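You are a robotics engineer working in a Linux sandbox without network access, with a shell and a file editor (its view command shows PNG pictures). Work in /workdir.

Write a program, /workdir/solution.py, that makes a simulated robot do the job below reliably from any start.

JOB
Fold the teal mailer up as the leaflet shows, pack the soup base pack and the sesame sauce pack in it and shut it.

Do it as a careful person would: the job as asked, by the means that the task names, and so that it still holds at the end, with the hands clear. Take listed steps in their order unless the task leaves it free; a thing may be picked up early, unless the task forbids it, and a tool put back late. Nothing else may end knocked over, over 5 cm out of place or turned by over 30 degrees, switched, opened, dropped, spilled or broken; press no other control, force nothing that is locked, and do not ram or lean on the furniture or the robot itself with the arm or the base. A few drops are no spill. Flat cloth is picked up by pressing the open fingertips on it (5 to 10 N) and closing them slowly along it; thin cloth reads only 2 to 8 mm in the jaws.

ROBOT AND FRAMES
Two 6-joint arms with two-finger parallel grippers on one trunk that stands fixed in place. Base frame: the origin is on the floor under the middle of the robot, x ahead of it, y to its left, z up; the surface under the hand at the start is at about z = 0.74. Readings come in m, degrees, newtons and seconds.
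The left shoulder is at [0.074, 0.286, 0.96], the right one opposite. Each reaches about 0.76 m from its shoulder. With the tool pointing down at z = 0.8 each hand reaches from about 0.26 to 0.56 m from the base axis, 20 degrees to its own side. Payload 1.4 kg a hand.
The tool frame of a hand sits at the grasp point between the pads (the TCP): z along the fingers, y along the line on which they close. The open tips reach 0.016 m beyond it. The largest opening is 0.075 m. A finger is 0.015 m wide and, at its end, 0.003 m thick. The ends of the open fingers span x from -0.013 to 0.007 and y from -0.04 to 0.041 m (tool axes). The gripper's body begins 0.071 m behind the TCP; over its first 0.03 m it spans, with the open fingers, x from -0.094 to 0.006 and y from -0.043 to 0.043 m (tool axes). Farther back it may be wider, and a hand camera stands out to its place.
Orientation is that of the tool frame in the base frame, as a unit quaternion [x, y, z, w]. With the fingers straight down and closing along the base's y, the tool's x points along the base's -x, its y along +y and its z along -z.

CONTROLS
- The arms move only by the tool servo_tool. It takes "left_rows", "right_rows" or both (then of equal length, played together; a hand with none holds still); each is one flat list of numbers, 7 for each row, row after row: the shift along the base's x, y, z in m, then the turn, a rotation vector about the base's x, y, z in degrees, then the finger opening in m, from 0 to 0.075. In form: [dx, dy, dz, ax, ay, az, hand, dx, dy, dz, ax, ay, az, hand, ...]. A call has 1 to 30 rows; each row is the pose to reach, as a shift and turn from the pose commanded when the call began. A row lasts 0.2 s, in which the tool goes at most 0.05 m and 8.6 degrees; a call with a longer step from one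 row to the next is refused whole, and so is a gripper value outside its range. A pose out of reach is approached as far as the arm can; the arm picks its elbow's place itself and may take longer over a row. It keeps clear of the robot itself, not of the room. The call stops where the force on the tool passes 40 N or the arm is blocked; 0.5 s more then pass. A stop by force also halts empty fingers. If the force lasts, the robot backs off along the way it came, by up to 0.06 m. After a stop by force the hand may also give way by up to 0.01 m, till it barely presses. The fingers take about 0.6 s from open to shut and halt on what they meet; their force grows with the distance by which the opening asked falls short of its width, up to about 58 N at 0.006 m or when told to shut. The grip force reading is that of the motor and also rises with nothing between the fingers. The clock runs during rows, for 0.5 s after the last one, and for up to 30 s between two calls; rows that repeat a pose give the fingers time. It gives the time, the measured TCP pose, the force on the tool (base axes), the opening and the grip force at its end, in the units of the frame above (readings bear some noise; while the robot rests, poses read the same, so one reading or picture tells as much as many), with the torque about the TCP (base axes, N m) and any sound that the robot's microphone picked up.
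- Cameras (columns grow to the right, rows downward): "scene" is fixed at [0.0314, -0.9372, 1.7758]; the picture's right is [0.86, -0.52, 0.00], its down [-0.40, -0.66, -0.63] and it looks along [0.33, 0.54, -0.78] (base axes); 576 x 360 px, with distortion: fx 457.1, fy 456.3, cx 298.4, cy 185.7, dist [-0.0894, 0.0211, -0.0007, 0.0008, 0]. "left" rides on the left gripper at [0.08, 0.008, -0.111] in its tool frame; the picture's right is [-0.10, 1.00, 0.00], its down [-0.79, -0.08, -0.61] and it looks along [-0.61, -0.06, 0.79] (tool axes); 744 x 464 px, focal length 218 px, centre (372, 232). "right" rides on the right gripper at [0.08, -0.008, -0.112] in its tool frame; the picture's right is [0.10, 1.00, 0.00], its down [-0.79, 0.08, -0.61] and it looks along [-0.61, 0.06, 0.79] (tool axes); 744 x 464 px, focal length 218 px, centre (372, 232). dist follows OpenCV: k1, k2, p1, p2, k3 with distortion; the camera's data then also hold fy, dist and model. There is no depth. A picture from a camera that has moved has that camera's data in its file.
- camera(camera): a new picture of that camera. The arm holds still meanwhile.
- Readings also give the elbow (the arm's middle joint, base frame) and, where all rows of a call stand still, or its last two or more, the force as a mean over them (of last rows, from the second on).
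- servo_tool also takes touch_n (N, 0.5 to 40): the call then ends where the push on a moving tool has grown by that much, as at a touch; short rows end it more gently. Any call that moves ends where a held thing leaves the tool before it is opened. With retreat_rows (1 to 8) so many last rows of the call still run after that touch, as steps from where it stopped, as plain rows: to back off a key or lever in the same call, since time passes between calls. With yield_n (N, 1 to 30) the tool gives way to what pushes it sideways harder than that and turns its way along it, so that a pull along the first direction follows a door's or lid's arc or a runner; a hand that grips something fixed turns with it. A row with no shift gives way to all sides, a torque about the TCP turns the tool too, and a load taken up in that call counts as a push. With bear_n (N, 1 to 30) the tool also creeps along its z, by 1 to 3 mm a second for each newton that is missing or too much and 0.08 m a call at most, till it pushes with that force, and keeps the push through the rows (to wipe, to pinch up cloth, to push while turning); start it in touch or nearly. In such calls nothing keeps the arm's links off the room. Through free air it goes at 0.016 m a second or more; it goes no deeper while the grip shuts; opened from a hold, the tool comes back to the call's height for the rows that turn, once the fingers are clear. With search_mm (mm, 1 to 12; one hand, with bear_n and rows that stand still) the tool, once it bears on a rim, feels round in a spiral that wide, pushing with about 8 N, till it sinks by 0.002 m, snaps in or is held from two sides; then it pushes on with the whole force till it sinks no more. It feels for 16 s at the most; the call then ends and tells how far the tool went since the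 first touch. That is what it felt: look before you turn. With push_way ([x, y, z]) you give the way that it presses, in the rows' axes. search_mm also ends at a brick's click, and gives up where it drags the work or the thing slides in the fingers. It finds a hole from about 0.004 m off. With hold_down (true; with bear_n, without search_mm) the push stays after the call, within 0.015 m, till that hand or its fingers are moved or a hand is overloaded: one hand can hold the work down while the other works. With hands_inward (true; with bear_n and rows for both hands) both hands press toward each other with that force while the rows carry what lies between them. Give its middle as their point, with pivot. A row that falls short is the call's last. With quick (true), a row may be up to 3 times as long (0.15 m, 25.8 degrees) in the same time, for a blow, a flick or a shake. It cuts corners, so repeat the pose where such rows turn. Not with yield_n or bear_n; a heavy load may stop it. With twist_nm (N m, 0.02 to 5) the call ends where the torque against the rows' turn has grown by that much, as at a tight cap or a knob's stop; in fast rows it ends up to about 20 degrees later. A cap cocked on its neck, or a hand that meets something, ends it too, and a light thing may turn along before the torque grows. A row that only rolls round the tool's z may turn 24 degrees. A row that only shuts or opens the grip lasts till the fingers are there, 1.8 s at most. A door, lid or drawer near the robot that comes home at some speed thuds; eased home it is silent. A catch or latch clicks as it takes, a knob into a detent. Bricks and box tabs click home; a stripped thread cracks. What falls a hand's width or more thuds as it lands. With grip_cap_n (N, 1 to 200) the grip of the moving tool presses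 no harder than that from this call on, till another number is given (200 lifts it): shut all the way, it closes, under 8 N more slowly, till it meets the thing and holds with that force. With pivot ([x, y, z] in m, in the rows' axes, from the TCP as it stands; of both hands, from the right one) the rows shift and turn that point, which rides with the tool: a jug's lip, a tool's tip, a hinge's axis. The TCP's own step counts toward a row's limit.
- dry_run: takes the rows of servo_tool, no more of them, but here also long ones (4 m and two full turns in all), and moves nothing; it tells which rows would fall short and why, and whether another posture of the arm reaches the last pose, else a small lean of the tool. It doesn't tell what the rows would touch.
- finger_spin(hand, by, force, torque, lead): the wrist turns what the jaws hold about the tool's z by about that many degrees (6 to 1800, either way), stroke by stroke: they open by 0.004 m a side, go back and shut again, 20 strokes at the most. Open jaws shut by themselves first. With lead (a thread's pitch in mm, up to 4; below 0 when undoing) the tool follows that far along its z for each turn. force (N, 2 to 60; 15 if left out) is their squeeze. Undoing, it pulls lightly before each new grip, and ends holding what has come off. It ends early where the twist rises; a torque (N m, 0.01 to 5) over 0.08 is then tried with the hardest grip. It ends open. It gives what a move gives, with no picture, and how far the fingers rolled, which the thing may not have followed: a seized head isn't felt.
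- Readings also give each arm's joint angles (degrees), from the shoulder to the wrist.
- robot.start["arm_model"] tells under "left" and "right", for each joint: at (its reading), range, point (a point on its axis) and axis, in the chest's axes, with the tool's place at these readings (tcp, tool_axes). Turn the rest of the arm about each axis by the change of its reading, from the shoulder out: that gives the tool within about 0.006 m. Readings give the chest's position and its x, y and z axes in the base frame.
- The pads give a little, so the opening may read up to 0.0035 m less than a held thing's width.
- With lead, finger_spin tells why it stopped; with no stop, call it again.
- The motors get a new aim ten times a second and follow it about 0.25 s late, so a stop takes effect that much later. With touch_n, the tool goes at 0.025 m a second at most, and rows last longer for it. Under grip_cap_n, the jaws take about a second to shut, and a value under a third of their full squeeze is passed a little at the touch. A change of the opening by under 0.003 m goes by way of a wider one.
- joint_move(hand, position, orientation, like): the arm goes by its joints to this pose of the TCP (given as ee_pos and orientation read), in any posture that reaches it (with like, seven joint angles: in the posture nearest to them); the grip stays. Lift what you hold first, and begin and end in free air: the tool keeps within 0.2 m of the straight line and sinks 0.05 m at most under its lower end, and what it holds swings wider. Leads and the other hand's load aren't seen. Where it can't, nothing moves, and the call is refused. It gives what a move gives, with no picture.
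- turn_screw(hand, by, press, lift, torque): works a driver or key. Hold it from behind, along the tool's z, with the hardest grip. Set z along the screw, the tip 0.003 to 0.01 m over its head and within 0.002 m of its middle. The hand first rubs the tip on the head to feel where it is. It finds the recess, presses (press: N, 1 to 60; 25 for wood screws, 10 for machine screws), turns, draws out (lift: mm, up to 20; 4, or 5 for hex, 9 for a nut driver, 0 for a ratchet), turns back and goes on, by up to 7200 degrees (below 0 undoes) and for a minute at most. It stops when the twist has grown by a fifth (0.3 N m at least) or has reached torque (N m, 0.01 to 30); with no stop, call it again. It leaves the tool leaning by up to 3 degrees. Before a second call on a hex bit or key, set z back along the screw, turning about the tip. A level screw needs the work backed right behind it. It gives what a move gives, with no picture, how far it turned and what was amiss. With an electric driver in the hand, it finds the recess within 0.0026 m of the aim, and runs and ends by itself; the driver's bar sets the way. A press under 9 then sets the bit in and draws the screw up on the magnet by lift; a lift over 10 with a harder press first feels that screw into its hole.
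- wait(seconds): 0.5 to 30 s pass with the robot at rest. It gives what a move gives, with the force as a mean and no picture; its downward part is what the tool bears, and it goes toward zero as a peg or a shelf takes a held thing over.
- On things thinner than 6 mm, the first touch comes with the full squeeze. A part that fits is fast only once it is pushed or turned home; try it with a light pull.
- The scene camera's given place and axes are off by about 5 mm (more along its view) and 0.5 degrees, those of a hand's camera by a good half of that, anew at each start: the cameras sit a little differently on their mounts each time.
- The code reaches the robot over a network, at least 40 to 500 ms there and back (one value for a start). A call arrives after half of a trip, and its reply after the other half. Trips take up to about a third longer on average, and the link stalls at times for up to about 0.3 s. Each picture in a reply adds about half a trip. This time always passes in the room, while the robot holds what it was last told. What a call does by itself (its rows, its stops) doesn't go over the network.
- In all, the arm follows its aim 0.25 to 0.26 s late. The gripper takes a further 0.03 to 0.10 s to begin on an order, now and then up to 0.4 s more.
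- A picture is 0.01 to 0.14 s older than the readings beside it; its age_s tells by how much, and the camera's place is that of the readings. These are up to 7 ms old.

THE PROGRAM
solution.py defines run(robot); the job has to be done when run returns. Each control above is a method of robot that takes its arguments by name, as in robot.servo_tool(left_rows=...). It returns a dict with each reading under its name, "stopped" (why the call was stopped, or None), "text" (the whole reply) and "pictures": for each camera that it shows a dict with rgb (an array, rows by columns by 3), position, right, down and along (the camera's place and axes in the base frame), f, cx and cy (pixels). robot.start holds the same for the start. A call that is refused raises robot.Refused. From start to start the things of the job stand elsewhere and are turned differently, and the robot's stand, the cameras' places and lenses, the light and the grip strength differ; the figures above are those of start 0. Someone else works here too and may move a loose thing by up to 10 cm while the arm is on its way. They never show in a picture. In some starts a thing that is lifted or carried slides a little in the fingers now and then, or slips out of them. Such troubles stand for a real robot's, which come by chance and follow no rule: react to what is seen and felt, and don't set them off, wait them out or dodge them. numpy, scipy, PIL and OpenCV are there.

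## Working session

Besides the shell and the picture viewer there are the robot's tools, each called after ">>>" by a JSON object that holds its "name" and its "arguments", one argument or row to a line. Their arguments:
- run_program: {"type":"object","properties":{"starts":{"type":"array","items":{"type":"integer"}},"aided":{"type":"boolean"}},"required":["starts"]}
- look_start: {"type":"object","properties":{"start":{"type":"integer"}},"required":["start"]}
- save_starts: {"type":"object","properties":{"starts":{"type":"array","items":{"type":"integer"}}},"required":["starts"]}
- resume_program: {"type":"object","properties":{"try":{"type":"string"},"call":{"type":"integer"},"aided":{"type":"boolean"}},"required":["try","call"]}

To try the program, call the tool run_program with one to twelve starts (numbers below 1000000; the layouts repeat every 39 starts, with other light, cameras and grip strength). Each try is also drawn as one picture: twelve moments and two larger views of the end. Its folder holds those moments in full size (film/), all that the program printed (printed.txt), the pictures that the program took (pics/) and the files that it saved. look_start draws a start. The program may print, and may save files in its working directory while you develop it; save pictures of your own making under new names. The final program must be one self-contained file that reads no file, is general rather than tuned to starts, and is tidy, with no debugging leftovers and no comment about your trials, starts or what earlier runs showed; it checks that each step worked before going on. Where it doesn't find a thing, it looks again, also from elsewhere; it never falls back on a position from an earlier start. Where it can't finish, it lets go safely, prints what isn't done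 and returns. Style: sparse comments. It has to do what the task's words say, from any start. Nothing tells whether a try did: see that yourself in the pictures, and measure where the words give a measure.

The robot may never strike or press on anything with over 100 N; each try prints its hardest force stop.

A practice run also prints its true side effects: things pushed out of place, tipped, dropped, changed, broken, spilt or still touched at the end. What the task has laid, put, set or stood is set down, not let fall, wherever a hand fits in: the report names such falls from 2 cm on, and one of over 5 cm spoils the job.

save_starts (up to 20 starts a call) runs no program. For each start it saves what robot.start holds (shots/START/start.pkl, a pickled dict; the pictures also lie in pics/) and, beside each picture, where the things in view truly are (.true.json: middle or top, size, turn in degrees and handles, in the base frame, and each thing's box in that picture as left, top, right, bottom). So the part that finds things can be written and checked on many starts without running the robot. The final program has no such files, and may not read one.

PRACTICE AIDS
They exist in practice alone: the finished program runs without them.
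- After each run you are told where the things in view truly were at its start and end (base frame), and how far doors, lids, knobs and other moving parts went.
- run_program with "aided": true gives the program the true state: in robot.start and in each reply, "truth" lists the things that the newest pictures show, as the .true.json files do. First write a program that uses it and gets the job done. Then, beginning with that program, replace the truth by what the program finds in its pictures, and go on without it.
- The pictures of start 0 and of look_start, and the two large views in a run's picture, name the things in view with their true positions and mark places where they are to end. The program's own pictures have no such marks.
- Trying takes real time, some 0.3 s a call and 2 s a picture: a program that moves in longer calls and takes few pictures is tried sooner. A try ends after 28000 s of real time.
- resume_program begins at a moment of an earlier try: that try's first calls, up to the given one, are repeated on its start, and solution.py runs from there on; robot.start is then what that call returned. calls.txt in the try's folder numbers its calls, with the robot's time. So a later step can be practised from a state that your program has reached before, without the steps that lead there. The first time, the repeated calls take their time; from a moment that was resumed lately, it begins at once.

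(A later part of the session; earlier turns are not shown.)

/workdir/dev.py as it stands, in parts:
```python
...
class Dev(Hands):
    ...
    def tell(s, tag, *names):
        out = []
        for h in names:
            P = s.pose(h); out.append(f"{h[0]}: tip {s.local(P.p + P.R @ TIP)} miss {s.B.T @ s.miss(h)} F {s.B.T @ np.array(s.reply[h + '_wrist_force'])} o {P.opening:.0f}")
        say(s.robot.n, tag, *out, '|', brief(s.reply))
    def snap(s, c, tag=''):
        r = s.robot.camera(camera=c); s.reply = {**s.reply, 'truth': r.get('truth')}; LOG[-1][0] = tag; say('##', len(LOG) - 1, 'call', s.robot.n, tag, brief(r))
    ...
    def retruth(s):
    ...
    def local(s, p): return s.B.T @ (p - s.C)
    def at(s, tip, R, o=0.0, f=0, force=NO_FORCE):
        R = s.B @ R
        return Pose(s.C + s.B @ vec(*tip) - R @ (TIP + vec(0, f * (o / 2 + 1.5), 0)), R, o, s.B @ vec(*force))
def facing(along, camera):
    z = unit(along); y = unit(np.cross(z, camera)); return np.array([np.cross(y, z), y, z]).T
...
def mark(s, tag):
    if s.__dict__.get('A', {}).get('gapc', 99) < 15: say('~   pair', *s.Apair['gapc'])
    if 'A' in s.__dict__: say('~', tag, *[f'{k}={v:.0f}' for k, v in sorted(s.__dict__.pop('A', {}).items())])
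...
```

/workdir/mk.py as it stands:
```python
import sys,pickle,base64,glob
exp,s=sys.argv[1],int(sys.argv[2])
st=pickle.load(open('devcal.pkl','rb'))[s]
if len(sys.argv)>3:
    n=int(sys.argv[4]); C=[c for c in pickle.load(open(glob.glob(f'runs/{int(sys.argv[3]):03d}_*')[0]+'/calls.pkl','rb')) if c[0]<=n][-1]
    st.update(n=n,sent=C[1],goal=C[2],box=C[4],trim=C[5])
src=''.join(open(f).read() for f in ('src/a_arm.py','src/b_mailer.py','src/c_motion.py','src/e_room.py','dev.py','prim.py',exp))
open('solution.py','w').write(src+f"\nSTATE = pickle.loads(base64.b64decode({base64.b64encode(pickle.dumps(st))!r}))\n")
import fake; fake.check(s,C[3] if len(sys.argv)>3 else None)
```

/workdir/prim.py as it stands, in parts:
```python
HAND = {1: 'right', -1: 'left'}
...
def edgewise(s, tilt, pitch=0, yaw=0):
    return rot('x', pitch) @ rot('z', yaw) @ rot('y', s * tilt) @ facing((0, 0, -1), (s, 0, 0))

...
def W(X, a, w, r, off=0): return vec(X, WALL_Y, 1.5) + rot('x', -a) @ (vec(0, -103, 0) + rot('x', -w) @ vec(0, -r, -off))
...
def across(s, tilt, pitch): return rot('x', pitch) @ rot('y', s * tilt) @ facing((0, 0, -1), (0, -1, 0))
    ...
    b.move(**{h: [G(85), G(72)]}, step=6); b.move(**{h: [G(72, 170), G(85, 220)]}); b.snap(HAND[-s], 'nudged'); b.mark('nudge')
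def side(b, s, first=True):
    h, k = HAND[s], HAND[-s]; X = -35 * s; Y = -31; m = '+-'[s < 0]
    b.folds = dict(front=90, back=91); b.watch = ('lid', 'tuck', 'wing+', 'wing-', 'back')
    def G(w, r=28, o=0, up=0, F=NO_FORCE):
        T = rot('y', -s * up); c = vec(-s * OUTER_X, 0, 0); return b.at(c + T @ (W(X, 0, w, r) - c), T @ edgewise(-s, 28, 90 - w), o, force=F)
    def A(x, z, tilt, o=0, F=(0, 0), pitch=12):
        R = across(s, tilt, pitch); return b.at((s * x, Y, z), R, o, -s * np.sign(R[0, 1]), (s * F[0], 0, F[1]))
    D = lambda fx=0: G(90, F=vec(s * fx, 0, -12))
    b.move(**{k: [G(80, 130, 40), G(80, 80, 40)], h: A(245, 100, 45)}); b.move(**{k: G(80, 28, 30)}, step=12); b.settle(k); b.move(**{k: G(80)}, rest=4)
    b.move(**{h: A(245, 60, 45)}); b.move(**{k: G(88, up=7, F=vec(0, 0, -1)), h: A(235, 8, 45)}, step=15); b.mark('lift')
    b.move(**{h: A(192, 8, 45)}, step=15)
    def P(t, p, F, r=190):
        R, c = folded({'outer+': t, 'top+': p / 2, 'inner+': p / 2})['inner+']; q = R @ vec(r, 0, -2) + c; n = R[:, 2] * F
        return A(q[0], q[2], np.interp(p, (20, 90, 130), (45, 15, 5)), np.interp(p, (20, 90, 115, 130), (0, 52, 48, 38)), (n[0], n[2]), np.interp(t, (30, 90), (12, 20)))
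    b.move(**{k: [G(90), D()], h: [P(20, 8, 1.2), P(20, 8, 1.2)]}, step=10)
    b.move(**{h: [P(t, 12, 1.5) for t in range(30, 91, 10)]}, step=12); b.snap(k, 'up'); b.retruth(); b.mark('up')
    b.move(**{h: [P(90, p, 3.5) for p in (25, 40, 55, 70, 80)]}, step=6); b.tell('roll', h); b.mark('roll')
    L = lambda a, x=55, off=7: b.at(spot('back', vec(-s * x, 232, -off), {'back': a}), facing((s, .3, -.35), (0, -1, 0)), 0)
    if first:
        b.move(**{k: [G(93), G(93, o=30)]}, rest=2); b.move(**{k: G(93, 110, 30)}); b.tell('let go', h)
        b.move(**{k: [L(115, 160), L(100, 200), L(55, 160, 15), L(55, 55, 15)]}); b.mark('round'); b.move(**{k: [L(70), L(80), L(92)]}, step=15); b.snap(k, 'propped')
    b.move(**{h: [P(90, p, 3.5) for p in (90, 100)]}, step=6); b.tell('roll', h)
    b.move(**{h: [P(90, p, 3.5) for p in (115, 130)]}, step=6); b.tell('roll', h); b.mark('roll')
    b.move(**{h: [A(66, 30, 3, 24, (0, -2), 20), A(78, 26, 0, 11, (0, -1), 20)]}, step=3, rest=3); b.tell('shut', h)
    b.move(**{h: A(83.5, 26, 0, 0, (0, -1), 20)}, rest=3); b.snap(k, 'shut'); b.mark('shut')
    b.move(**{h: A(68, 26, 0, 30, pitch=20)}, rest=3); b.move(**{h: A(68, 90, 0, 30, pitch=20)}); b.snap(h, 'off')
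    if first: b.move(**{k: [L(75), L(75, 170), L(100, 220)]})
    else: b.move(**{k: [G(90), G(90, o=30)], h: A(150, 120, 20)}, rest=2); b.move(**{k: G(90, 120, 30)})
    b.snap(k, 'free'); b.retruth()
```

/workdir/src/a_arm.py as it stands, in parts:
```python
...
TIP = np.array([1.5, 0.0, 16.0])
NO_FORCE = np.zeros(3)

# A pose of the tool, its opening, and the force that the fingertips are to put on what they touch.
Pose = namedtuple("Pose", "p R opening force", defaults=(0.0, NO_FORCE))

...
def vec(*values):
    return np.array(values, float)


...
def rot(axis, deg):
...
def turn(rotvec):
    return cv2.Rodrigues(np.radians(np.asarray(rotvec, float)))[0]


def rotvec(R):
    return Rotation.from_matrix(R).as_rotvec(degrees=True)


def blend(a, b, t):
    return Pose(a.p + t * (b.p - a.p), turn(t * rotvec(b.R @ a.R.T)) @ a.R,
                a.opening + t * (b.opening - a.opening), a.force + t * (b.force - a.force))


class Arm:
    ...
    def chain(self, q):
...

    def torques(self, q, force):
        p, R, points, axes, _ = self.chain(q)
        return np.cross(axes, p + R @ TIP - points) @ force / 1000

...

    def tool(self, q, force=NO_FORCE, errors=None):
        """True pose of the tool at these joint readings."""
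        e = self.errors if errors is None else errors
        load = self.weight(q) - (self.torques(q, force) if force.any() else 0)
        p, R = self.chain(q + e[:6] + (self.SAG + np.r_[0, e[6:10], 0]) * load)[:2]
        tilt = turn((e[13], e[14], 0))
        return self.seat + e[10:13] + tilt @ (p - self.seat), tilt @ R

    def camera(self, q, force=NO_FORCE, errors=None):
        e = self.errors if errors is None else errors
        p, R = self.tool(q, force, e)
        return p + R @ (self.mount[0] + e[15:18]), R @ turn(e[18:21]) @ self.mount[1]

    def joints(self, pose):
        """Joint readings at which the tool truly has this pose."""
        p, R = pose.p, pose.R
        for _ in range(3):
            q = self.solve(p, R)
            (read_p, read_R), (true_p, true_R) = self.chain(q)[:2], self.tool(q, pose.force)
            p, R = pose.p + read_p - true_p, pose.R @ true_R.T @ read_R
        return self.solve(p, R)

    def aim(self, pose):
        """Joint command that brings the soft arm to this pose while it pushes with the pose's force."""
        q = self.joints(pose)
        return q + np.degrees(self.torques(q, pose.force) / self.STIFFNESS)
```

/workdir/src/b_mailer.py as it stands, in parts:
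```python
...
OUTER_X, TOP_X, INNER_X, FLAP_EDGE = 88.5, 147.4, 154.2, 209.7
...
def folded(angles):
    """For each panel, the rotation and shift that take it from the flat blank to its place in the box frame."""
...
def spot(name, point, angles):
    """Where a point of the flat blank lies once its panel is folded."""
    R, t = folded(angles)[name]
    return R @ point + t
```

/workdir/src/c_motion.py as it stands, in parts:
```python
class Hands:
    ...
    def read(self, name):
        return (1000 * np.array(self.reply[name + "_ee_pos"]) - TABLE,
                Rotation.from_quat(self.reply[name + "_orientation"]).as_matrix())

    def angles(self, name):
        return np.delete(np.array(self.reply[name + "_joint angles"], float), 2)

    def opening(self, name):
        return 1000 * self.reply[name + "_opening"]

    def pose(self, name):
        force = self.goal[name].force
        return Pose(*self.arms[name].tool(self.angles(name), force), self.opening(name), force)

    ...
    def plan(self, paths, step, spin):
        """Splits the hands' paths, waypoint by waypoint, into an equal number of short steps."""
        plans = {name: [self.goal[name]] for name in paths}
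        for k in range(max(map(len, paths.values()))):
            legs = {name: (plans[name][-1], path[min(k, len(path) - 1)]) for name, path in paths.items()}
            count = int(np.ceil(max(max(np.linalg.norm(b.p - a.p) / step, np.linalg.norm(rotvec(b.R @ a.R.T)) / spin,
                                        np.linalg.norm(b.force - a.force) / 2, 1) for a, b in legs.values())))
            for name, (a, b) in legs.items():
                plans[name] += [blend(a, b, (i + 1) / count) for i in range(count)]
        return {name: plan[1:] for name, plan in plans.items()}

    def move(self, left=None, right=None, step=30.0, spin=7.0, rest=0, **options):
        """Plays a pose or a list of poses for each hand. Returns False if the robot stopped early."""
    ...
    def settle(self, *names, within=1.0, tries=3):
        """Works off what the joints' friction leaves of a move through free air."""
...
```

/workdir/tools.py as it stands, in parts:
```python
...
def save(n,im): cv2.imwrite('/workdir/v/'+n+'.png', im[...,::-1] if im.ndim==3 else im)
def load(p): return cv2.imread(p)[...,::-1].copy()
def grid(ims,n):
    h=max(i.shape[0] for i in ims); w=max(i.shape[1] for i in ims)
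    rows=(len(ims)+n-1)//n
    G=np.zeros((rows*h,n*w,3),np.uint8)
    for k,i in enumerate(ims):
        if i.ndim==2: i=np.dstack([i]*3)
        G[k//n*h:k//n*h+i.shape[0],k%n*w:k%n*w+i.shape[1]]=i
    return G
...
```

View /workdir/v/a.png

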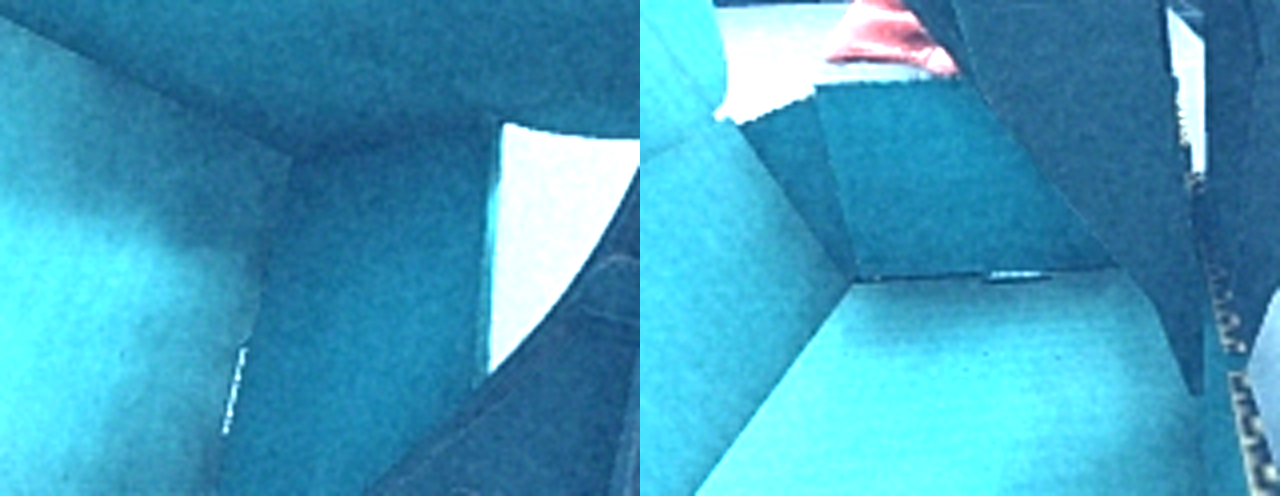

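```bash
cd /workdir && python3 - <<'E'
from tools import *
import pickle
for c in pickle.load(open('runs/050_start38/calls.pkl','rb')):
    if c[0] in (205,206,207,209):
        r=c[3]; print(c[0],r['right_opening'],r['right_finger_force'],[k for k in r if not k.startswith(('left','right'))],[(t['name'][12:],t['now'],np.round(t['pivot'],4)) for t in r['truth'] if 'right' in t['name'] and 'wall' in t['name']])
L=pickle.load(open('runs/050_start38/log.pkl','rb'))
im=L[3][2]['pictures']['left']['rgb'][::-1,::-1]
a=cv2.resize(im[340:464,200:360],None,fx=4,fy=4,interpolation=cv2.INTER_CUBIC)
L=pickle.load(open('runs/048_start38/log.pkl','rb'))
im=L[1][2]['pictures']['left']['rgb'][::-1,::-1]
b=cv2.resize(im[160:284,230:390],None,fx=4,fy=4,interpolation=cv2.INTER_CUBIC)
save('a',np.clip(grid([a,b],2)*1.7,0,255).astype(np.uint8))
print([t for t in L[1][2]['truth'] if 'right inner' in t['name']])
E
```

```text
205 0.0381 1.1 ['stopped', 'time', 'chest position', 'chest axes', 'truth'] [('right inner wall', 55.7, array([ 0.368, -0.136,  0.802])), ('right outer wall', 86.7, array([ 0.368, -0.139,  0.742]))]
206 0.0165 36.8 ['stopped', 'time', 'chest position', 'chest axes', 'truth'] [('right inner wall', 83.4, array([ 0.373, -0.118,  0.802])), ('right outer wall', 89.3, array([ 0.373, -0.125,  0.742]))]
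207 0.0159 34.5 ['stopped', 'time', 'chest position', 'chest axes', 'truth'] [('right inner wall', 86.1, array([ 0.373, -0.118,  0.802])), ('right outer wall', 89.4, array([ 0.373, -0.124,  0.742]))]
209 0.03 0.5 ['stopped', 'time', 'chest position', 'chest axes', 'truth'] [('right inner wall', 73.7, array([ 0.375, -0.126,  0.802])), ('right outer wall', 87.8, array([ 0.375, -0.131,  0.741])), ('right wall top', 78.3, array([ 0.375, -0.133,  0.8  ]))]
[{'name': 'teal mailer right inner wall', 'centre': [0.363, -0.115, 0.776], 'handles': [[0.363, -0.115, 0.754]], 'moves': 'turns', 'axis': [-1.0, 0.05, 0.0], 'pivot': [0.363, -0.116, 0.804], 'now': 123.8, 'shut_open': [90.0, 0.0]}]
```

View /workdir/v/a.png

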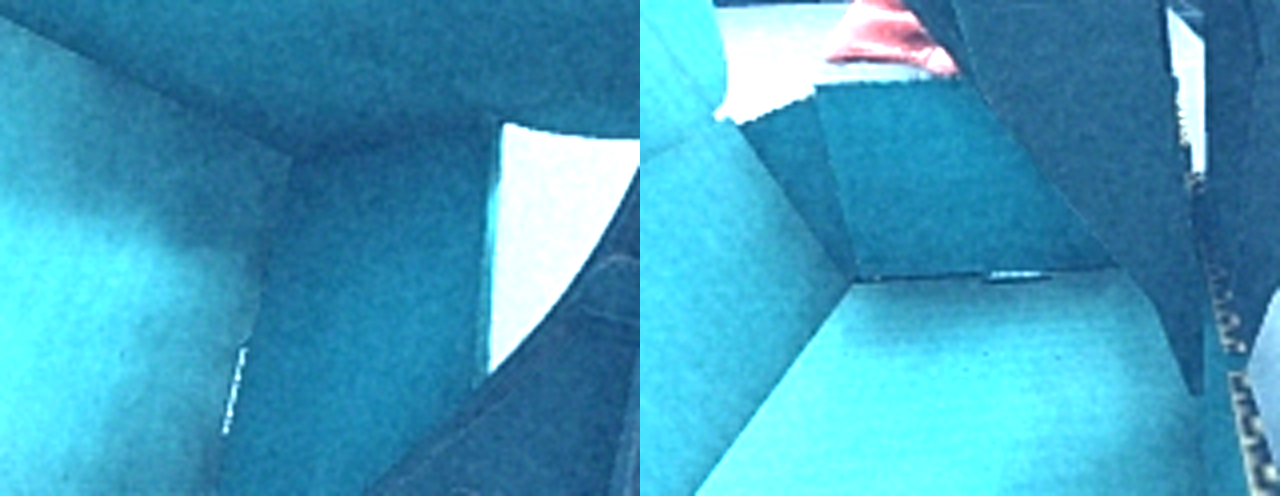

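```bash
cd /workdir && cat > e9.py <<'E'
def main(b):
    s=1;h,k='right','left';Y=-31
    def A(x, z, tilt, o=0, F=(0, 0), pitch=20):
        R = across(s, tilt, pitch); return b.at((s * x, Y, z), R, o, 0, (s * F[0], 0, F[1]))
    for t in (4,8,12,4,0,-5):
        b.move(right=A(83,29,t,0),rest=2,spin=2); b.snap(h,f'{t} o={b.opening(h):.1f} f={b.reply["right_finger_force"]}')
    b.move(right=A(83,29,0,0)); b.snap(k)
    b.move(right=A(83,29,0,30),rest=3); b.snap(h); b.snap(k)
E
python3 mk.py e9.py 38 50 207
```

```text
fake ok
```

>>> {"name": "resume_program", "arguments": {
  "try": "050_start38",
  "call": 207,
  "aided": true
}}

```text
start 38: the program ran to its end; ended at 448 s after 17 calls; force stops 0; side effects: kit box right side is still touched; kit box right inner is still touched; kit box flap is still touched; picture: runs/051_start38/film.png
truly, at the start (base frame, m): teal mailer middle [0.376, -0.141, 0.741], turned -92.0 degrees; soup base pack middle [0.367, 0.159, 0.748], turned 19.0 degrees; teal mailer inside top [0.38, -0.141, 0.743], turned -92.0 degrees; sesame sauce pack middle [0.517, 0.159, 0.748], turned 48.0 degrees; teal mailer right front ear middle [0.292, -0.245, 0.741], turned to -0.0 degrees (shut 90.0, open 0.0); teal mailer right outer wall middle [0.371, -0.259, 0.741], turned to -0.0 degrees (shut 90.0, open 0.0); teal mailer front wall middle [0.295, -0.137, 0.741], turned to 0.0 degrees (shut 90.0, open 0.0); teal mailer right wall top middle [0.37, -0.291, 0.741], turned to -0.0 degrees (shut 90.0, open 0.0); teal mailer right inner wall middle [0.368, -0.323, 0.741], turned to -0.0 degrees (shut 90.0, open 0.0); teal mailer right back ear middle [0.451, -0.251, 0.741], turned to 0.0 degrees (shut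 90.0, open 0.0); teal mailer back wall middle [0.457, -0.144, 0.741], turned to -0.0 degrees (shut 90.0, open 0.0); teal mailer left front ear middle [0.301, -0.03, 0.741], turned to -0.0 degrees (shut 90.0, open 0.0); teal mailer left outer wall middle [0.381, -0.023, 0.741], turned to -0.0 degrees (shut 90.0, open 0.0); teal mailer right lid wing middle [0.532, -0.246, 0.741], turned to 0.0 degrees (shut 90.0, open 0.0); teal mailer left back ear middle [0.46, -0.036, 0.741], turned to 0.0 degrees (shut 90.0, open 0.0); teal mailer lid middle [0.536, -0.147, 0.741], turned to -0.0 degrees (shut 90.0, open 0.0)
truly, at the end (base frame, m): teal mailer middle [0.375, -0.041, 0.742], turned -91.0 degrees; teal mailer inside top [0.379, -0.041, 0.743], turned -91.0 degrees; sesame sauce pack middle [0.492, 0.253, 0.748], turned -1.0 degrees; teal mailer right front ear middle [0.341, -0.126, 0.772], turned to 89.0 degrees (shut 90.0, open 0.0); teal mailer right inner wall middle [0.373, -0.111, 0.779], turned to 86.0 degrees (shut 90.0, open 0.0); teal mailer right outer wall middle [0.373, -0.131, 0.771], turned to 87.5 degrees (shut 90.0, open 0.0); teal mailer right wall top middle [0.373, -0.129, 0.802], turned to 66.0 degrees (shut 90.0, open 0.0); teal mailer left lid wing middle [0.427, 0.056, 0.851], turned to 0.4 degrees (shut 90.0, open 0.0); teal mailer tuck flap middle [0.422, -0.042, 0.926], turned to 0.8 degrees (shut 90.0, open 0.0); teal mailer front wall middle [0.321, -0.04, 0.771], turned to 84.1 degrees (shut 90.0, open 0.0); teal mailer lid middle [0.425, -0.042, 0.85], turned to 1.3 degrees (shut 90.0, open 0.0); teal mailer right lid wing middle [0.422, -0.141, 0.851], turned to 0.1 degrees (shut 90.0, open 0.0); teal mailer back wall middle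 [0.426, -0.042, 0.771], turned to 90.4 degrees (shut 90.0, open 0.0); teal mailer left back ear middle [0.406, 0.046, 0.769], turned to 83.1 degrees (shut 90.0, open 0.0); teal mailer left front ear middle [0.345, 0.047, 0.772], turned to 84.6 degrees (shut 90.0, open 0.0); teal mailer left outer wall middle [0.378, 0.077, 0.742], turned to 0.2 degrees (shut 90.0, open 0.0)
truly, parts that move: teal mailer right front ear turns from 90 (shut) to 0 (open) degrees: -0 at the start, -0 to 92.4 on the way, 89 at the end; teal mailer right outer wall turns from 90 (shut) to 0 (open) degrees: -0 at the start, -0 to 90.4 on the way, 87.5 at the end; teal mailer front wall turns from 90 (shut) to 0 (open) degrees: 0 at the start, 0 to 89.6 on the way, 84.1 at the end; teal mailer right wall top turns from 90 (shut) to 0 (open) degrees: -0 at the start, -0 to 88.1 on the way, 66 at the end; teal mailer right inner wall turns from 90 (shut) to 0 (open) degrees: -0 at the start, -0 to 111.1 on the way, 86 at the end; teal mailer right back ear turns from 90 (shut) to 0 (open) degrees: 0 at the start, 0 to 92.5 on the way, 89.3 at the end; teal mailer back wall turns from 90 (shut) to 0 (open) degrees: -0 at the start, -0 to 91.3 on the way, 90.4 at the end; teal mailer left front ear turns from 90 (shut) to 0 (open) degrees: -0 at the start, -0 to 85 on the way, 84.6 at the end
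```

```bash
cd /workdir && ./ll
```

```text
## 0 call 209 4 o=8.7 f=36.2 box=[378,-32,748],-93,4 bw=91 fw=84 l=2 lbe=83 rbe=90 rfe=90 riw=111 row=90 rwt=69
## 1 call 211 8 o=8.7 f=36.6 box=[376,-31,753],-91,7 bw=91 fw=84 lbe=83 rbe=90 rfe=90 riw=111 row=90 rwt=69
## 2 call 213 12 o=8.7 f=36.8 box=[375,-31,758],-90,11 bw=91 fw=84 lbe=83 rbe=90 rfe=90 riw=111 row=90 rwt=69
## 3 call 215 4 o=8.7 f=36.7 box=[379,-35,748],-93,4 bw=91 fw=84 l=2 lbe=83 rbe=90 rfe=90 riw=111 row=90 rwt=69
## 4 call 217 0 o=8.7 f=36.7 box=[381,-37,743],-94,1 bw=91 fw=84 l=4 lbe=83 rbe=90 rfe=90 riw=111 row=90 rwt=69
## 5 call 219 -5 o=8.7 f=38.3 box=[380,-37,743],-95,1 bw=91 fw=84 l=5 lbe=83 rbe=90 rfe=90 riw=109 row=90 rwt=71
## 6 call 221 box=[378,-34,743],-93,1 bw=91 fw=84 l=2 lbe=83 rbe=90 rfe=90 riw=111 row=90 rwt=69
## 7 call 223 box=[375,-41,742],-91,0 bw=90 fw=84 lbe=83 rbe=89 rfe=89 riw=86 row=88 rwt=66
## 8 call 224 box=[375,-41,742],-91,0 bw=90 fw=84 lbe=83 lfe=85 rfe=89 riw=86 row=88 rwt=66
```

```bash
cd /workdir && cat > e9.py <<'E'
def main(b):
    s=1;h,k='right','left';Y=-31
    def A(x, z, tilt, o=0, F=(0, 0), pitch=20):
        R = across(s, tilt, pitch); return b.at((s * x, Y, z), R, o, 0, (s * F[0], 0, F[1]))
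    for t in (0,-5,-9,-13,-17,-21):
        b.move(right=A(83-t*.6,29,t,0,(0,-15)),rest=1,spin=2); b.snap(h,f'{t} o={b.opening(h):.1f} f={b.reply["right_finger_force"]}')
    b.move(right=A(83,29,0,10)); b.snap(h)
    b.move(right=A(83,29,0,30),rest=3); b.snap(h); b.snap(k)
E
python3 mk.py e9.py 38 51 208
```

```text
fake ok
```

>>> {"name": "resume_program", "arguments": {
  "try": "051_start38",
  "call": 208,
  "aided": true
}}

```text
start 38: the program ran to its end; ended at 451 s after 17 calls; force stops 0; side effects: kit box flap is still touched; picture: runs/052_start38/film.png
truly, at the start (base frame, m): teal mailer middle [0.376, -0.141, 0.741], turned -92.0 degrees; soup base pack middle [0.367, 0.159, 0.748], turned 19.0 degrees; teal mailer inside top [0.38, -0.141, 0.743], turned -92.0 degrees; sesame sauce pack middle [0.517, 0.159, 0.748], turned 48.0 degrees; teal mailer right front ear middle [0.292, -0.245, 0.741], turned to -0.0 degrees (shut 90.0, open 0.0); teal mailer right outer wall middle [0.371, -0.259, 0.741], turned to -0.0 degrees (shut 90.0, open 0.0); teal mailer front wall middle [0.295, -0.137, 0.741], turned to 0.0 degrees (shut 90.0, open 0.0); teal mailer right wall top middle [0.37, -0.291, 0.741], turned to -0.0 degrees (shut 90.0, open 0.0); teal mailer right inner wall middle [0.368, -0.323, 0.741], turned to -0.0 degrees (shut 90.0, open 0.0); teal mailer right back ear middle [0.451, -0.251, 0.741], turned to 0.0 degrees (shut 90.0, open 0.0); teal mailer back wall middle [0.457, -0.144, 0.741], turned to -0.0 degrees (shut 90.0, open 0.0); teal mailer left front ear middle [0.301, -0.03, 0.741], turned to -0.0 degrees (shut 90.0, open 0.0); teal mailer left outer wall middle [0.381, -0.023, 0.741], turned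 to -0.0 degrees (shut 90.0, open 0.0); teal mailer right lid wing middle [0.532, -0.246, 0.741], turned to 0.0 degrees (shut 90.0, open 0.0); teal mailer left back ear middle [0.46, -0.036, 0.741], turned to 0.0 degrees (shut 90.0, open 0.0); teal mailer lid middle [0.536, -0.147, 0.741], turned to -0.0 degrees (shut 90.0, open 0.0)
truly, at the end (base frame, m): teal mailer middle [0.379, -0.039, 0.741], turned -93.0 degrees; teal mailer inside top [0.383, -0.039, 0.743], turned -93.0 degrees; sesame sauce pack middle [0.492, 0.253, 0.748], turned -1.0 degrees; teal mailer right front ear middle [0.342, -0.122, 0.772], turned to 89.4 degrees (shut 90.0, open 0.0); teal mailer right inner wall middle [0.374, -0.12, 0.773], turned to 100.8 degrees (shut 90.0, open 0.0); teal mailer right outer wall middle [0.374, -0.127, 0.771], turned to 89.6 degrees (shut 90.0, open 0.0); teal mailer right wall top middle [0.374, -0.124, 0.801], turned to 78.4 degrees (shut 90.0, open 0.0); teal mailer right back ear middle [0.403, -0.125, 0.769], turned to 89.5 degrees (shut 90.0, open 0.0); teal mailer left lid wing middle [0.432, 0.057, 0.851], turned to 0.4 degrees (shut 90.0, open 0.0); teal mailer tuck flap middle [0.423, -0.041, 0.926], turned to 0.2 degrees (shut 90.0, open 0.0); teal mailer front wall middle [0.325, -0.036, 0.771], turned to 84.3 degrees (shut 90.0, open 0.0); teal mailer lid middle [0.427, -0.041, 0.85], turned to 1.4 degrees (shut 90.0, open 0.0); teal mailer right lid wing middle [0.421, -0.14, 0.851], turned to 0.1 degrees (shut 90.0, open 0.0); teal mailer back wall middle [0.43, -0.041, 0.771], turned to 91.3 degrees (shut 90.0, open 0.0); teal mailer left back ear middle [0.412, 0.047, 0.769], turned to 83.0 degrees (shut 90.0, open 0.0); teal mailer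 left front ear middle [0.352, 0.05, 0.772], turned to 84.6 degrees (shut 90.0, open 0.0)
truly, parts that move: teal mailer right front ear turns from 90 (shut) to 0 (open) degrees: -0 at the start, -0 to 90 on the way, 89.4 at the end; teal mailer right outer wall turns from 90 (shut) to 0 (open) degrees: -0 at the start, -0 to 90.5 on the way, 89.6 at the end; teal mailer front wall turns from 90 (shut) to 0 (open) degrees: 0 at the start, 0 to 84.6 on the way, 84.3 at the end; teal mailer right wall top turns from 90 (shut) to 0 (open) degrees: -0 at the start, -0 to 84.1 on the way, 78.4 at the end; teal mailer right inner wall turns from 90 (shut) to 0 (open) degrees: -0 at the start, -0 to 110.7 on the way, 100.8 at the end; teal mailer right back ear turns from 90 (shut) to 0 (open) degrees: 0 at the start, 0 to 89.5 on the way, 89.5 at the end; teal mailer back wall turns from 90 (shut) to 0 (open) degrees: -0 at the start, -0 to 91.3 on the way, 91.3 at the end; teal mailer left front ear turns from 90 (shut) to 0 (open) degrees: -0 at the start, -0 to 84.7 on the way, 84.6 at the end
```

```bash
cd /workdir && ./ll
```

```text
## 0 call 210 0 o=8.7 f=36.4 box=[380,-33,745],-94,2 bw=91 fw=84 l=4 lbe=83 lfe=85 rfe=90 riw=110 row=90 rwt=70
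## 1 call 212 -5 o=8.7 f=37.3 box=[380,-33,741],-94,0 bw=91 fw=84 l=5 lbe=83 lfe=85 rfe=90 riw=109 row=90 rwt=71
## 2 call 214 -9 o=9.9 f=42.7 box=[381,-33,741],-94,0 bw=91 fw=84 l=4 lbe=83 lfe=85 rfe=90 riw=106 row=90 rwt=74
## 3 call 216 -13 o=10.2 f=45.3 box=[385,-27,741],-96,0 bw=91 fw=84 l=5 lbe=83 lfe=85 rfe=90 riw=104 row=90 rwt=77
 !! 217 ['the right forearm leant on something, up to 6 N', 'heard: click']
## 4 call 218 -17 o=11.4 f=50.5 box=[388,-23,741],-98,0 bw=91 fw=84 l=6 lbe=83 lfe=85 rfe=90 riw=100 row=90 rwt=80 tf=-2
 !! 219 ['the right forearm leant on something, up to 5 N']
## 5 call 220 -21 o=12.6 f=51.0 box=[390,-20,741],-99,0 bw=91 fw=84 l=6 lbe=83 lfe=85 rfe=90 riw=96 row=90 rwt=84 tf=-2
## 6 call 222 box=[379,-39,742],-93,0 bw=91 fw=84 lbe=83 lfe=85 rfe=89 riw=101 row=90 rwt=78
## 7 call 224 box=[379,-39,741],-93,0 bw=91 fw=84 lbe=83 lfe=85 rfe=89 riw=101 row=90 rwt=78
## 8 call 225 box=[379,-39,741],-93,0 bw=91 fw=84 lbe=83 lfe=85 rbe=90 rfe=89 riw=101 row=90 rwt=78
```

```bash
cd /workdir && python3 - <<'E'
s=open('src/a_arm.py').read()
s=s.replace('NO_FORCE = np.zeros(3)','NO_FORCE = np.zeros(3)')
s=s.replace('''Pose = namedtuple("Pose", "p R opening force", defaults=(0.0, NO_FORCE))''','''Pose = namedtuple("Pose", "p R opening force torque", defaults=(0.0, NO_FORCE, NO_FORCE))''')
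s=s.replace("and the force that the fingertips are to put","and the force and torque that the fingertips are to put")
s=s.replace('''    return Pose(a.p + t * (b.p - a.p), turn(t * rotvec(b.R @ a.R.T)) @ a.R,
                a.opening + t * (b.opening - a.opening), a.force + t * (b.force - a.force))''','''    return Pose(*(x + t * (y - x) for x, y in zip(a, b)))._replace(R=turn(t * rotvec(b.R @ a.R.T)) @ a.R)''')
s=s.replace('''    def torques(self, q, force):
        p, R, points, axes, _ = self.chain(q)
        return np.cross(axes, p + R @ TIP - points) @ force / 1000''','''    def torques(self, q, force, torque):
        p, R, points, axes, _ = self.chain(q)
        return np.cross(axes, p + R @ TIP - points) @ force / 1000 + axes @ torque''')
s=s.replace("def tool(self, q, force=NO_FORCE, errors=None):","def tool(self, q, push=None, errors=None):")
s=s.replace("(self.torques(q, force) if force.any() else 0)","(self.torques(q, *push) if np.any(push) else 0)")
s=s.replace("def camera(self, q, force=NO_FORCE, errors=None):","def camera(self, q, push=None, errors=None):").replace("self.tool(q, force, e)","self.tool(q, push, e)")
s=s.replace("self.tool(q, pose.force)","self.tool(q, pose[3:])").replace("self.torques(q, pose.force)","self.torques(q, *pose[3:])")
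open('src/a_arm.py','w').write(s)
s=open('src/c_motion.py').read()
s=s.replace('''        force = self.goal[name].force
        return Pose(*self.arms[name].tool(self.angles(name), force), self.opening(name), force)''','''        push = self.goal[name][3:]
        return Pose(*self.arms[name].tool(self.angles(name), push), self.opening(name), *push)''')
s=s.replace("np.linalg.norm(b.force - a.force) / 2, 1)","np.linalg.norm(b.force - a.force) / 2 + np.linalg.norm(b.torque - a.torque) / 0.3, 1)")
open('src/c_motion.py','w').write(s)
s=open('dev.py').read()
s=s.replace("f=0, force=NO_FORCE):","f=0, force=NO_FORCE, torque=NO_FORCE):").replace("s.B @ vec(*force))","s.B @ vec(*force), s.B @ vec(*torque))")
open('dev.py','w').write(s)
s=open('prim.py').read()
i=s.index("def side(b, s, first=True):")
s=s[:i]+'''def side(b, s, first=True):
    h, k = HAND[s], HAND[-s]; X = -35 * s; Y = -31
    b.folds = dict(front=90, back=90); b.watch = ('lid', 'tuck', 'wing+', 'wing-', 'back')
    def G(w, r=28, o=0, up=0, F=NO_FORCE):
        p, R = (W(X, 0, w, r), edgewise(-s, 28, 90 - w)) if first else (vec(-s * 85, -26, r), across(-s, 0, 20))
        T = rot('y', -s * up); c = vec(-s * OUTER_X, 0, 0); return b.at(c + T @ (p - c), T @ R, o, force=F)
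    def A(x, z, tilt, o=0, F=(0, 0), pitch=20, M=0):
        R = across(s, tilt, pitch); return b.at((s * x, Y, z), R, o, -s * np.sign(R[0, 1]), (s * F[0], 0, F[1]), (0, s * M, 0))
    b.move(**{k: [G(80, 130, 40), G(80, 80, 40)], h: A(245, 100, 45, pitch=12)}); b.move(**{k: G(80, 28, 30)}, step=12); b.settle(k); b.move(**{k: G(80)}, rest=4)
    b.move(**{h: A(245, 60, 45, pitch=12)}); b.move(**{k: G(88, up=7, F=vec(0, 0, -1)), h: A(235, 8, 45, pitch=12)}, step=15); b.snap(h, 'tilted'); b.mark('lift')
    b.move(**{h: A(192, 8, 45, pitch=12)}, step=15)
    def P(t, p, F, r=190):
        R, c = folded({'outer+': t, 'top+': p / 2, 'inner+': p / 2})['inner+']; q = R @ vec(r, 0, -2) + c; n = R[:, 2] * F
        return A(q[0], q[2], np.interp(p, (20, 90, 130), (45, 15, 5)), np.interp(p, (20, 90, 115, 130), (0, 46, 44, 37)), (min(n[0], 0), n[2]), np.interp(t, (30, 90), (12, 20)))
    b.move(**{k: [G(90), G(90, F=vec(0, 0, -12))], h: [P(20, 8, 1.2), P(20, 8, 1.2)]}, step=10)
    b.move(**{h: [P(t, 12, 1.5) for t in range(30, 91, 10)]}, step=12); b.snap(k, 'up'); b.retruth(); b.mark('up')
    b.move(**{h: [P(90, p, 3.2) for p in (25, 40, 55, 70, 80)]}, step=6); b.tell('roll', h); b.mark('roll')
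    L = lambda a, x=55, off=7: b.at(spot('back', vec(-s * x, 232, -off), {'back': a}), facing((s, .3, -.35), (0, -1, 0)), 0)
    b.move(**{k: [G(93), G(93, o=30)]}, rest=2); b.move(**{k: G(93, 110, 30)})
    b.move(**{k: [L(115, 160), L(100, 200), L(55, 160, 15), L(55, 55, 15)]}); b.mark('round'); b.move(**{k: [L(70), L(80), L(90)]}, step=15); b.snap(k, 'propped')
    b.move(**{h: [P(90, p, 3) for p in (90, 100, 115, 130)]}, step=6); b.snap(h, 'roll'); b.mark('roll')
    b.move(**{h: [A(66, 31, 5, 24, (0, -1)), A(76, 29, 5, 14)]}, step=3); b.move(**{h: A(83.5, 30, 5)}, rest=4, grip_cap_n=30); b.tell('shut', h)
    b.move(**{h: A(83.5, 29, 0, 0, (0, -10))}); b.tell('down', h)
    for t, M in ((-3, .8), (-6, 1.1), (-9, 1.2), (-12, 1.4)):
        b.move(**{h: A(83.5, 29, t, 0, (0, -12), M=-M)}, spin=2); b.tell(f'tilt {t} f={b.reply[h + "_finger_force"]}', h)
        if 'click' in b.reply['text']: break
    b.mark('shut'); b.move(**{h: A(83.5, 29, 0)}); b.move(**{h: A(63, 29, 0, 40)}, rest=3, grip_cap_n=200); b.move(**{h: A(63, 90, 0, 40)}); b.snap(h, 'off')
    b.move(**{k: [L(75), L(75, 170), L(100, 220), L(125, 170)], h: A(150, 120, 20, 40)})
    b.snap(k, 'free'); b.retruth()
'''
open('prim.py','w').write(s)
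open('e9.py','w').write('''def main(b):
    b.snap('left'); b.retruth(); side(b,1); side(b,-1,False)
''')
E
python3 mk.py e9.py 38 49 186
```

```text
~ lift gap=108 gapc=108 lbody=85 lcam=68 loff=-5 lslack=49 lx=245 r:tuck=0 rbody=27 rcam=44 roff=-3 rslack=39 rx=192
~ up gap=70 gapc=81 lbody=94 lcam=71 loff=-56 lslack=54 lx=248 rbody=27 rcam=44 roff=-5 rslack=37 rx=193
~ roll gap=34 gapc=60 r:lid=14 r:tuck=13 r:wing+=12 rbody=121 rcam=122 roff=-11 rslack=38 rx=199
~ round gap=34 gapc=30 l:tuck=12 lbody=92 lcam=79 loff=-46 lslack=19 lx=253
~ roll gap=95 gapc=87 l:tuck=-1 lbody=128 lcam=146 loff=-0 lslack=32 lx=512 r:lid=14 r:tuck=14 r:wing+=10 rbody=107 rcam=110 roff=-12 rslack=44 rx=195
~ shut gap=53 gapc=60 r:lid=13 r:wing+=13 rbody=89 rcam=96 roff=-47 rslack=46 rx=168
~ lift gap=56 gapc=60 l:tuck=7 lbody=27 lcam=44 loff=-0 lslack=18 lx=225 r:lid=9 r:tuck=9 r:wing+=9 rbody=90 rcam=96 roff=-43 rslack=42 rx=171
~ up gap=123 gapc=123 lbody=27 lcam=44 loff=-7 lslack=43 lx=226 r:lid=9 r:wing+=9 rbody=94 rcam=97 roff=-33 rslack=46 rx=184
~ roll gap=80 gapc=71 l:lid=14 l:tuck=13 l:wing-=12 lbody=121 lcam=122 loff=-14 lslack=43 lx=201
~ round gap=80 gapc=70 r:lid=9 r:tuck=9 r:wing+=9 rbody=98 rcam=100 roff=-27 rslack=16 rx=187
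~ roll gap=95 gapc=95 l:lid=14 l:tuck=14 l:wing-=10 lbody=107 lcam=110 loff=-15 lslack=55 lx=198 r:tuck=-1 rbody=128 rcam=146 roff=-0 rslack=26 rx=492
~ shut gap=53 gapc=80 l:lid=13 l:wing-=13 lbody=89 lcam=96 loff=-60 lslack=48 lx=162
fake ok
```

>>> {"name": "resume_program", "arguments": {
  "try": "049_start38",
  "call": 186,
  "aided": true
}}

```text
start 38: the program ran to its end; ended at 505 s after 66 calls; force stops 0; side effects: none; picture: runs/053_start38/film.png
truly, at the start (base frame, m): teal mailer middle [0.376, -0.141, 0.741], turned -92.0 degrees; soup base pack middle [0.367, 0.159, 0.748], turned 19.0 degrees; teal mailer inside top [0.38, -0.141, 0.743], turned -92.0 degrees; sesame sauce pack middle [0.517, 0.159, 0.748], turned 48.0 degrees; teal mailer right front ear middle [0.292, -0.245, 0.741], turned to -0.0 degrees (shut 90.0, open 0.0); teal mailer right outer wall middle [0.371, -0.259, 0.741], turned to -0.0 degrees (shut 90.0, open 0.0); teal mailer front wall middle [0.295, -0.137, 0.741], turned to 0.0 degrees (shut 90.0, open 0.0); teal mailer right wall top middle [0.37, -0.291, 0.741], turned to -0.0 degrees (shut 90.0, open 0.0); teal mailer right inner wall middle [0.368, -0.323, 0.741], turned to -0.0 degrees (shut 90.0, open 0.0); teal mailer right back ear middle [0.451, -0.251, 0.741], turned to 0.0 degrees (shut 90.0, open 0.0); teal mailer back wall middle [0.457, -0.144, 0.741], turned to -0.0 degrees (shut 90.0, open 0.0); teal mailer left front ear middle [0.301, -0.03, 0.741], turned to -0.0 degrees (shut 90.0, open 0.0); teal mailer left outer wall middle [0.381, -0.023, 0.741], turned to -0.0 degrees (shut 90.0, open 0.0); teal mailer right lid wing middle [0.532, -0.246, 0.741], turned to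 0.0 degrees (shut 90.0, open 0.0); teal mailer left back ear middle [0.46, -0.036, 0.741], turned to 0.0 degrees (shut 90.0, open 0.0); teal mailer lid middle [0.536, -0.147, 0.741], turned to -0.0 degrees (shut 90.0, open 0.0)
truly, at the end (base frame, m): teal mailer middle [0.385, -0.018, 0.741], turned -162.0 degrees; soup base pack middle [0.299, 0.255, 0.748], turned 0.0 degrees; teal mailer inside top [0.386, -0.022, 0.743], turned -162.0 degrees; sesame sauce pack middle [0.492, 0.253, 0.748], turned -1.0 degrees; teal mailer right lid wing middle [0.308, -0.098, 0.847], turned to -1.4 degrees (shut 90.0, open 0.0); teal mailer front wall middle [0.367, 0.038, 0.77], turned to 74.8 degrees (shut 90.0, open 0.0); teal mailer right inner wall middle [0.256, -0.06, 0.796], turned to 57.4 degrees (shut 90.0, open 0.0); teal mailer right back ear middle [0.314, -0.079, 0.774], turned to 84.7 degrees (shut 90.0, open 0.0); teal mailer left front ear middle [0.456, 0.045, 0.774], turned to 84.4 degrees (shut 90.0, open 0.0); teal mailer lid middle [0.401, -0.067, 0.847], turned to 28.7 degrees (shut 90.0, open 0.0); teal mailer tuck flap middle [0.394, -0.046, 0.92], turned to 1.4 degrees (shut 90.0, open 0.0); teal mailer right wall top middle [0.247, -0.063, 0.767], turned to 31.9 degrees (shut 90.0, open 0.0); teal mailer right outer wall middle [0.275, -0.054, 0.753], turned to 22.4 degrees (shut 90.0, open 0.0); teal mailer right front ear middle [0.289, -0.01, 0.774], turned to 78.9 degrees (shut 90.0, open 0.0); teal mailer back wall middle [0.403, -0.073, 0.77], turned to 77.0 degrees (shut 90.0, open 0.0); teal mailer left outer wall middle [0.496, 0.018, 0.749], turned to 15.4 degrees (shut 90.0, open 0.0)
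truly, parts that move: teal mailer right front ear turns from 90 (shut) to 0 (open) degrees: -0 at the start, -0 to 93.3 on the way, 78.9 at the end; teal mailer right outer wall turns from 90 (shut) to 0 (open) degrees: -0 at the start, -0.1 to 90.6 on the way, 22.4 at the end; teal mailer front wall turns from 90 (shut) to 0 (open) degrees: 0 at the start, 0 to 89.5 on the way, 74.8 at the end; teal mailer right wall top turns from 90 (shut) to 0 (open) degrees: -0 at the start, -0 to 92.8 on the way, 31.9 at the end; teal mailer right inner wall turns from 90 (shut) to 0 (open) degrees: -0 at the start, -0 to 109.3 on the way, 57.4 at the end; teal mailer right back ear turns from 90 (shut) to 0 (open) degrees: 0 at the start, 0 to 95.2 on the way, 84.7 at the end; teal mailer back wall turns from 90 (shut) to 0 (open) degrees: -0 at the start, -0 to 91.4 on the way, 77 at the end; teal mailer left front ear turns from 90 (shut) to 0 (open) degrees: -0 at the start, -0 to 85 on the way, 84.4 at the end
```

```bash
cd /workdir && ./ll | sed -E 's/ (lbe|lfe|rbe|rfe)=(8[3-9]|90)//g'
```

```text
## 0 call 187 box=[373,-42,741],-93,0 bw=64 fw=74
box [373.3 -42.1] -93.1
## 1 call 194 tilted box=[373,-41,752],-94,7 bw=64 fw=88 low=7
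## 2 call 198 up box=[375,-41,742],-94,0 bw=64 fw=89 riw=6 row=87 rwt=7
box [374.8 -41. ] -93.8
199 roll r: tip [67.5 -26.9 72.2] miss [-2. 1.7 3.5] F [0.4 -3.1 6.7] o 39 | box=[375,-41,741],-94,0 bw=64 fw=89 rbe=93 riw=14 row=90 rwt=57
## 3 call 204 propped box=[376,-39,741],-94,0 bw=89 fw=84 l=3 riw=12 row=89 rwt=61
## 4 call 206 roll box=[376,-39,741],-94,0 bw=89 fw=84 l=2 rfe=93 riw=33 row=90 rwt=93
208 shut r: tip [77.9 -25.5 34.3] miss [-7.1 5.4 4.5] F [-1.9 -0.2 2.3] o 16 | box=[376,-35,741],-93,0 bw=89 fw=85 l=2 riw=76 row=89 rwt=88
209 down r: tip [75.5 -24.6 35.8] miss [-9.5 6.4 6.8] F [2.9 -2.9 14.5] o 16 | box=[376,-35,741],-93,0 bw=89 fw=85 l=2 riw=76 row=89 rwt=88
210 tilt -3 f=31.3 r: tip [74.6 -23.7 35.9] miss [-10.4 7.4 6.8] F [1.3 -2.7 15.8] o 16 | box=[376,-35,741],-93,0 bw=89 fw=85 l=2 riw=81 row=90 rwt=84
211 tilt -6 f=31.7 r: tip [74.9 -22.9 35.8] miss [-10.1 8.1 6.7] F [1.4 -0.6 16.5] o 17 | box=[376,-35,741],-93,0 bw=89 fw=85 l=2 rbe=95 rfe=93 riw=82 row=91 rwt=83
212 tilt -9 f=31.5 r: tip [74.8 -23.5 35.4] miss [-10.2 7.6 6.2] F [1.3 -1.1 14.8] o 19 | box=[376,-35,741],-93,0 bw=89 fw=85 l=2 rbe=95 rfe=93 riw=82 row=91 rwt=83
213 tilt -12 f=29.4 r: tip [76.4 -22.9 35.2] miss [-8.6 8.2 5.9] F [0. -1.6 15.6] o 20 | box=[376,-35,741],-93,0 bw=89 fw=85 l=2 rbe=95 rfe=93 riw=85 row=91 rwt=80
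## 5 call 217 off box=[362,-44,741],-95,0 bw=85 fw=84 riw=58 row=52 rwt=50
## 6 call 219 free box=[362,-44,741],-95,0 riw=58 row=52 rwt=50
box [361.7 -44. ] -94.9
## 7 call 227 tilted box=[363,21,763],-96,14 fw=69 rbe=79 rfe=76 riw=52 row=14 rwt=31
## 8 call 231 up box=[364,-18,798],-98,40 fw=69 liw=6 low=24 lwt=9 rbe=79 rfe=76 riw=92 row=40 rwt=3
box [364. -17.9] -98.4
232 roll l: tip [-76.4 -38. 58.7] miss [-6.9 -9.4 -10. ] F [-0.8 1.2 0.2] o 40 | box=[362,-28,820],-98,49 bw=75 fw=69 low=23 lwt=6 rbe=79 rfe=76 riw=94 row=37 rwt=12
## 9 call 237 propped box=[376,19,839],-160,69 bw=91 fw=73 l=45 rfe=79 row=22 rwt=32
## 10 call 239 roll box=[379,-13,818],-154,56 bw=91 fw=73 l=52 low=18 rfe=79 row=22
241 shut l: tip [-86.9 -33.6 25.6] miss [-1.9 -2.6 -4.2] F [0.5 -0.5 -0.5] o 0 | box=[385,-13,741],-164,0 bw=77 fw=74 l=29 rfe=79 riw=57 row=22 rwt=32
242 down l: tip [-101.7 -60.3 5.9] miss [-16.7 -29.3 -23.1] F [-0. 1. 0.7] o 0 | box=[385,-13,741],-164,0 bw=77 fw=74 l=29 rfe=79 riw=57 row=22 rwt=32
243 tilt -3 f=0.0 l: tip [-121.3 -69.6 3.6] miss [-36.3 -38.6 -25.5] F [-1. -0.6 0.6] o 0 | box=[385,-13,741],-164,0 bw=77 fw=74 l=29 rfe=79 riw=57 row=22 rwt=32
244 tilt -6 f=0.2 l: tip [-127.9 -71.3 3.8] miss [-42.9 -40.2 -25.3] F [-1.1 -1.2 -0.8] o 0 | box=[385,-13,741],-164,0 bw=77 fw=74 l=29 rfe=79 riw=57 row=22
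245 tilt -9 f=0.0 l: tip [-127.4 -69.7 5.6] miss [-42.4 -38.6 -23.6] F [-3.9 -1.7 1.1] o 0 | box=[385,-13,741],-164,0 bw=77 fw=74 l=29 rfe=79 riw=57 row=22
246 tilt -12 f=0.0 l: tip [-128.3 -68.7 6.4] miss [-43.4 -37.6 -22.9] F [-0.7 0.5 0.2] o 0 | box=[385,-13,741],-164,0 bw=77 fw=74 l=29 rfe=79 riw=57 row=22
## 11 call 250 off box=[385,-18,741],-162,0 bw=77 fw=75 l=29 rfe=79 riw=57 row=22
## 12 call 252 free box=[385,-18,741],-162,0 bw=77 fw=75 l=29 low=15 rfe=79 riw=57 row=22 rwt=32
box [385. -18.] -162.1
```

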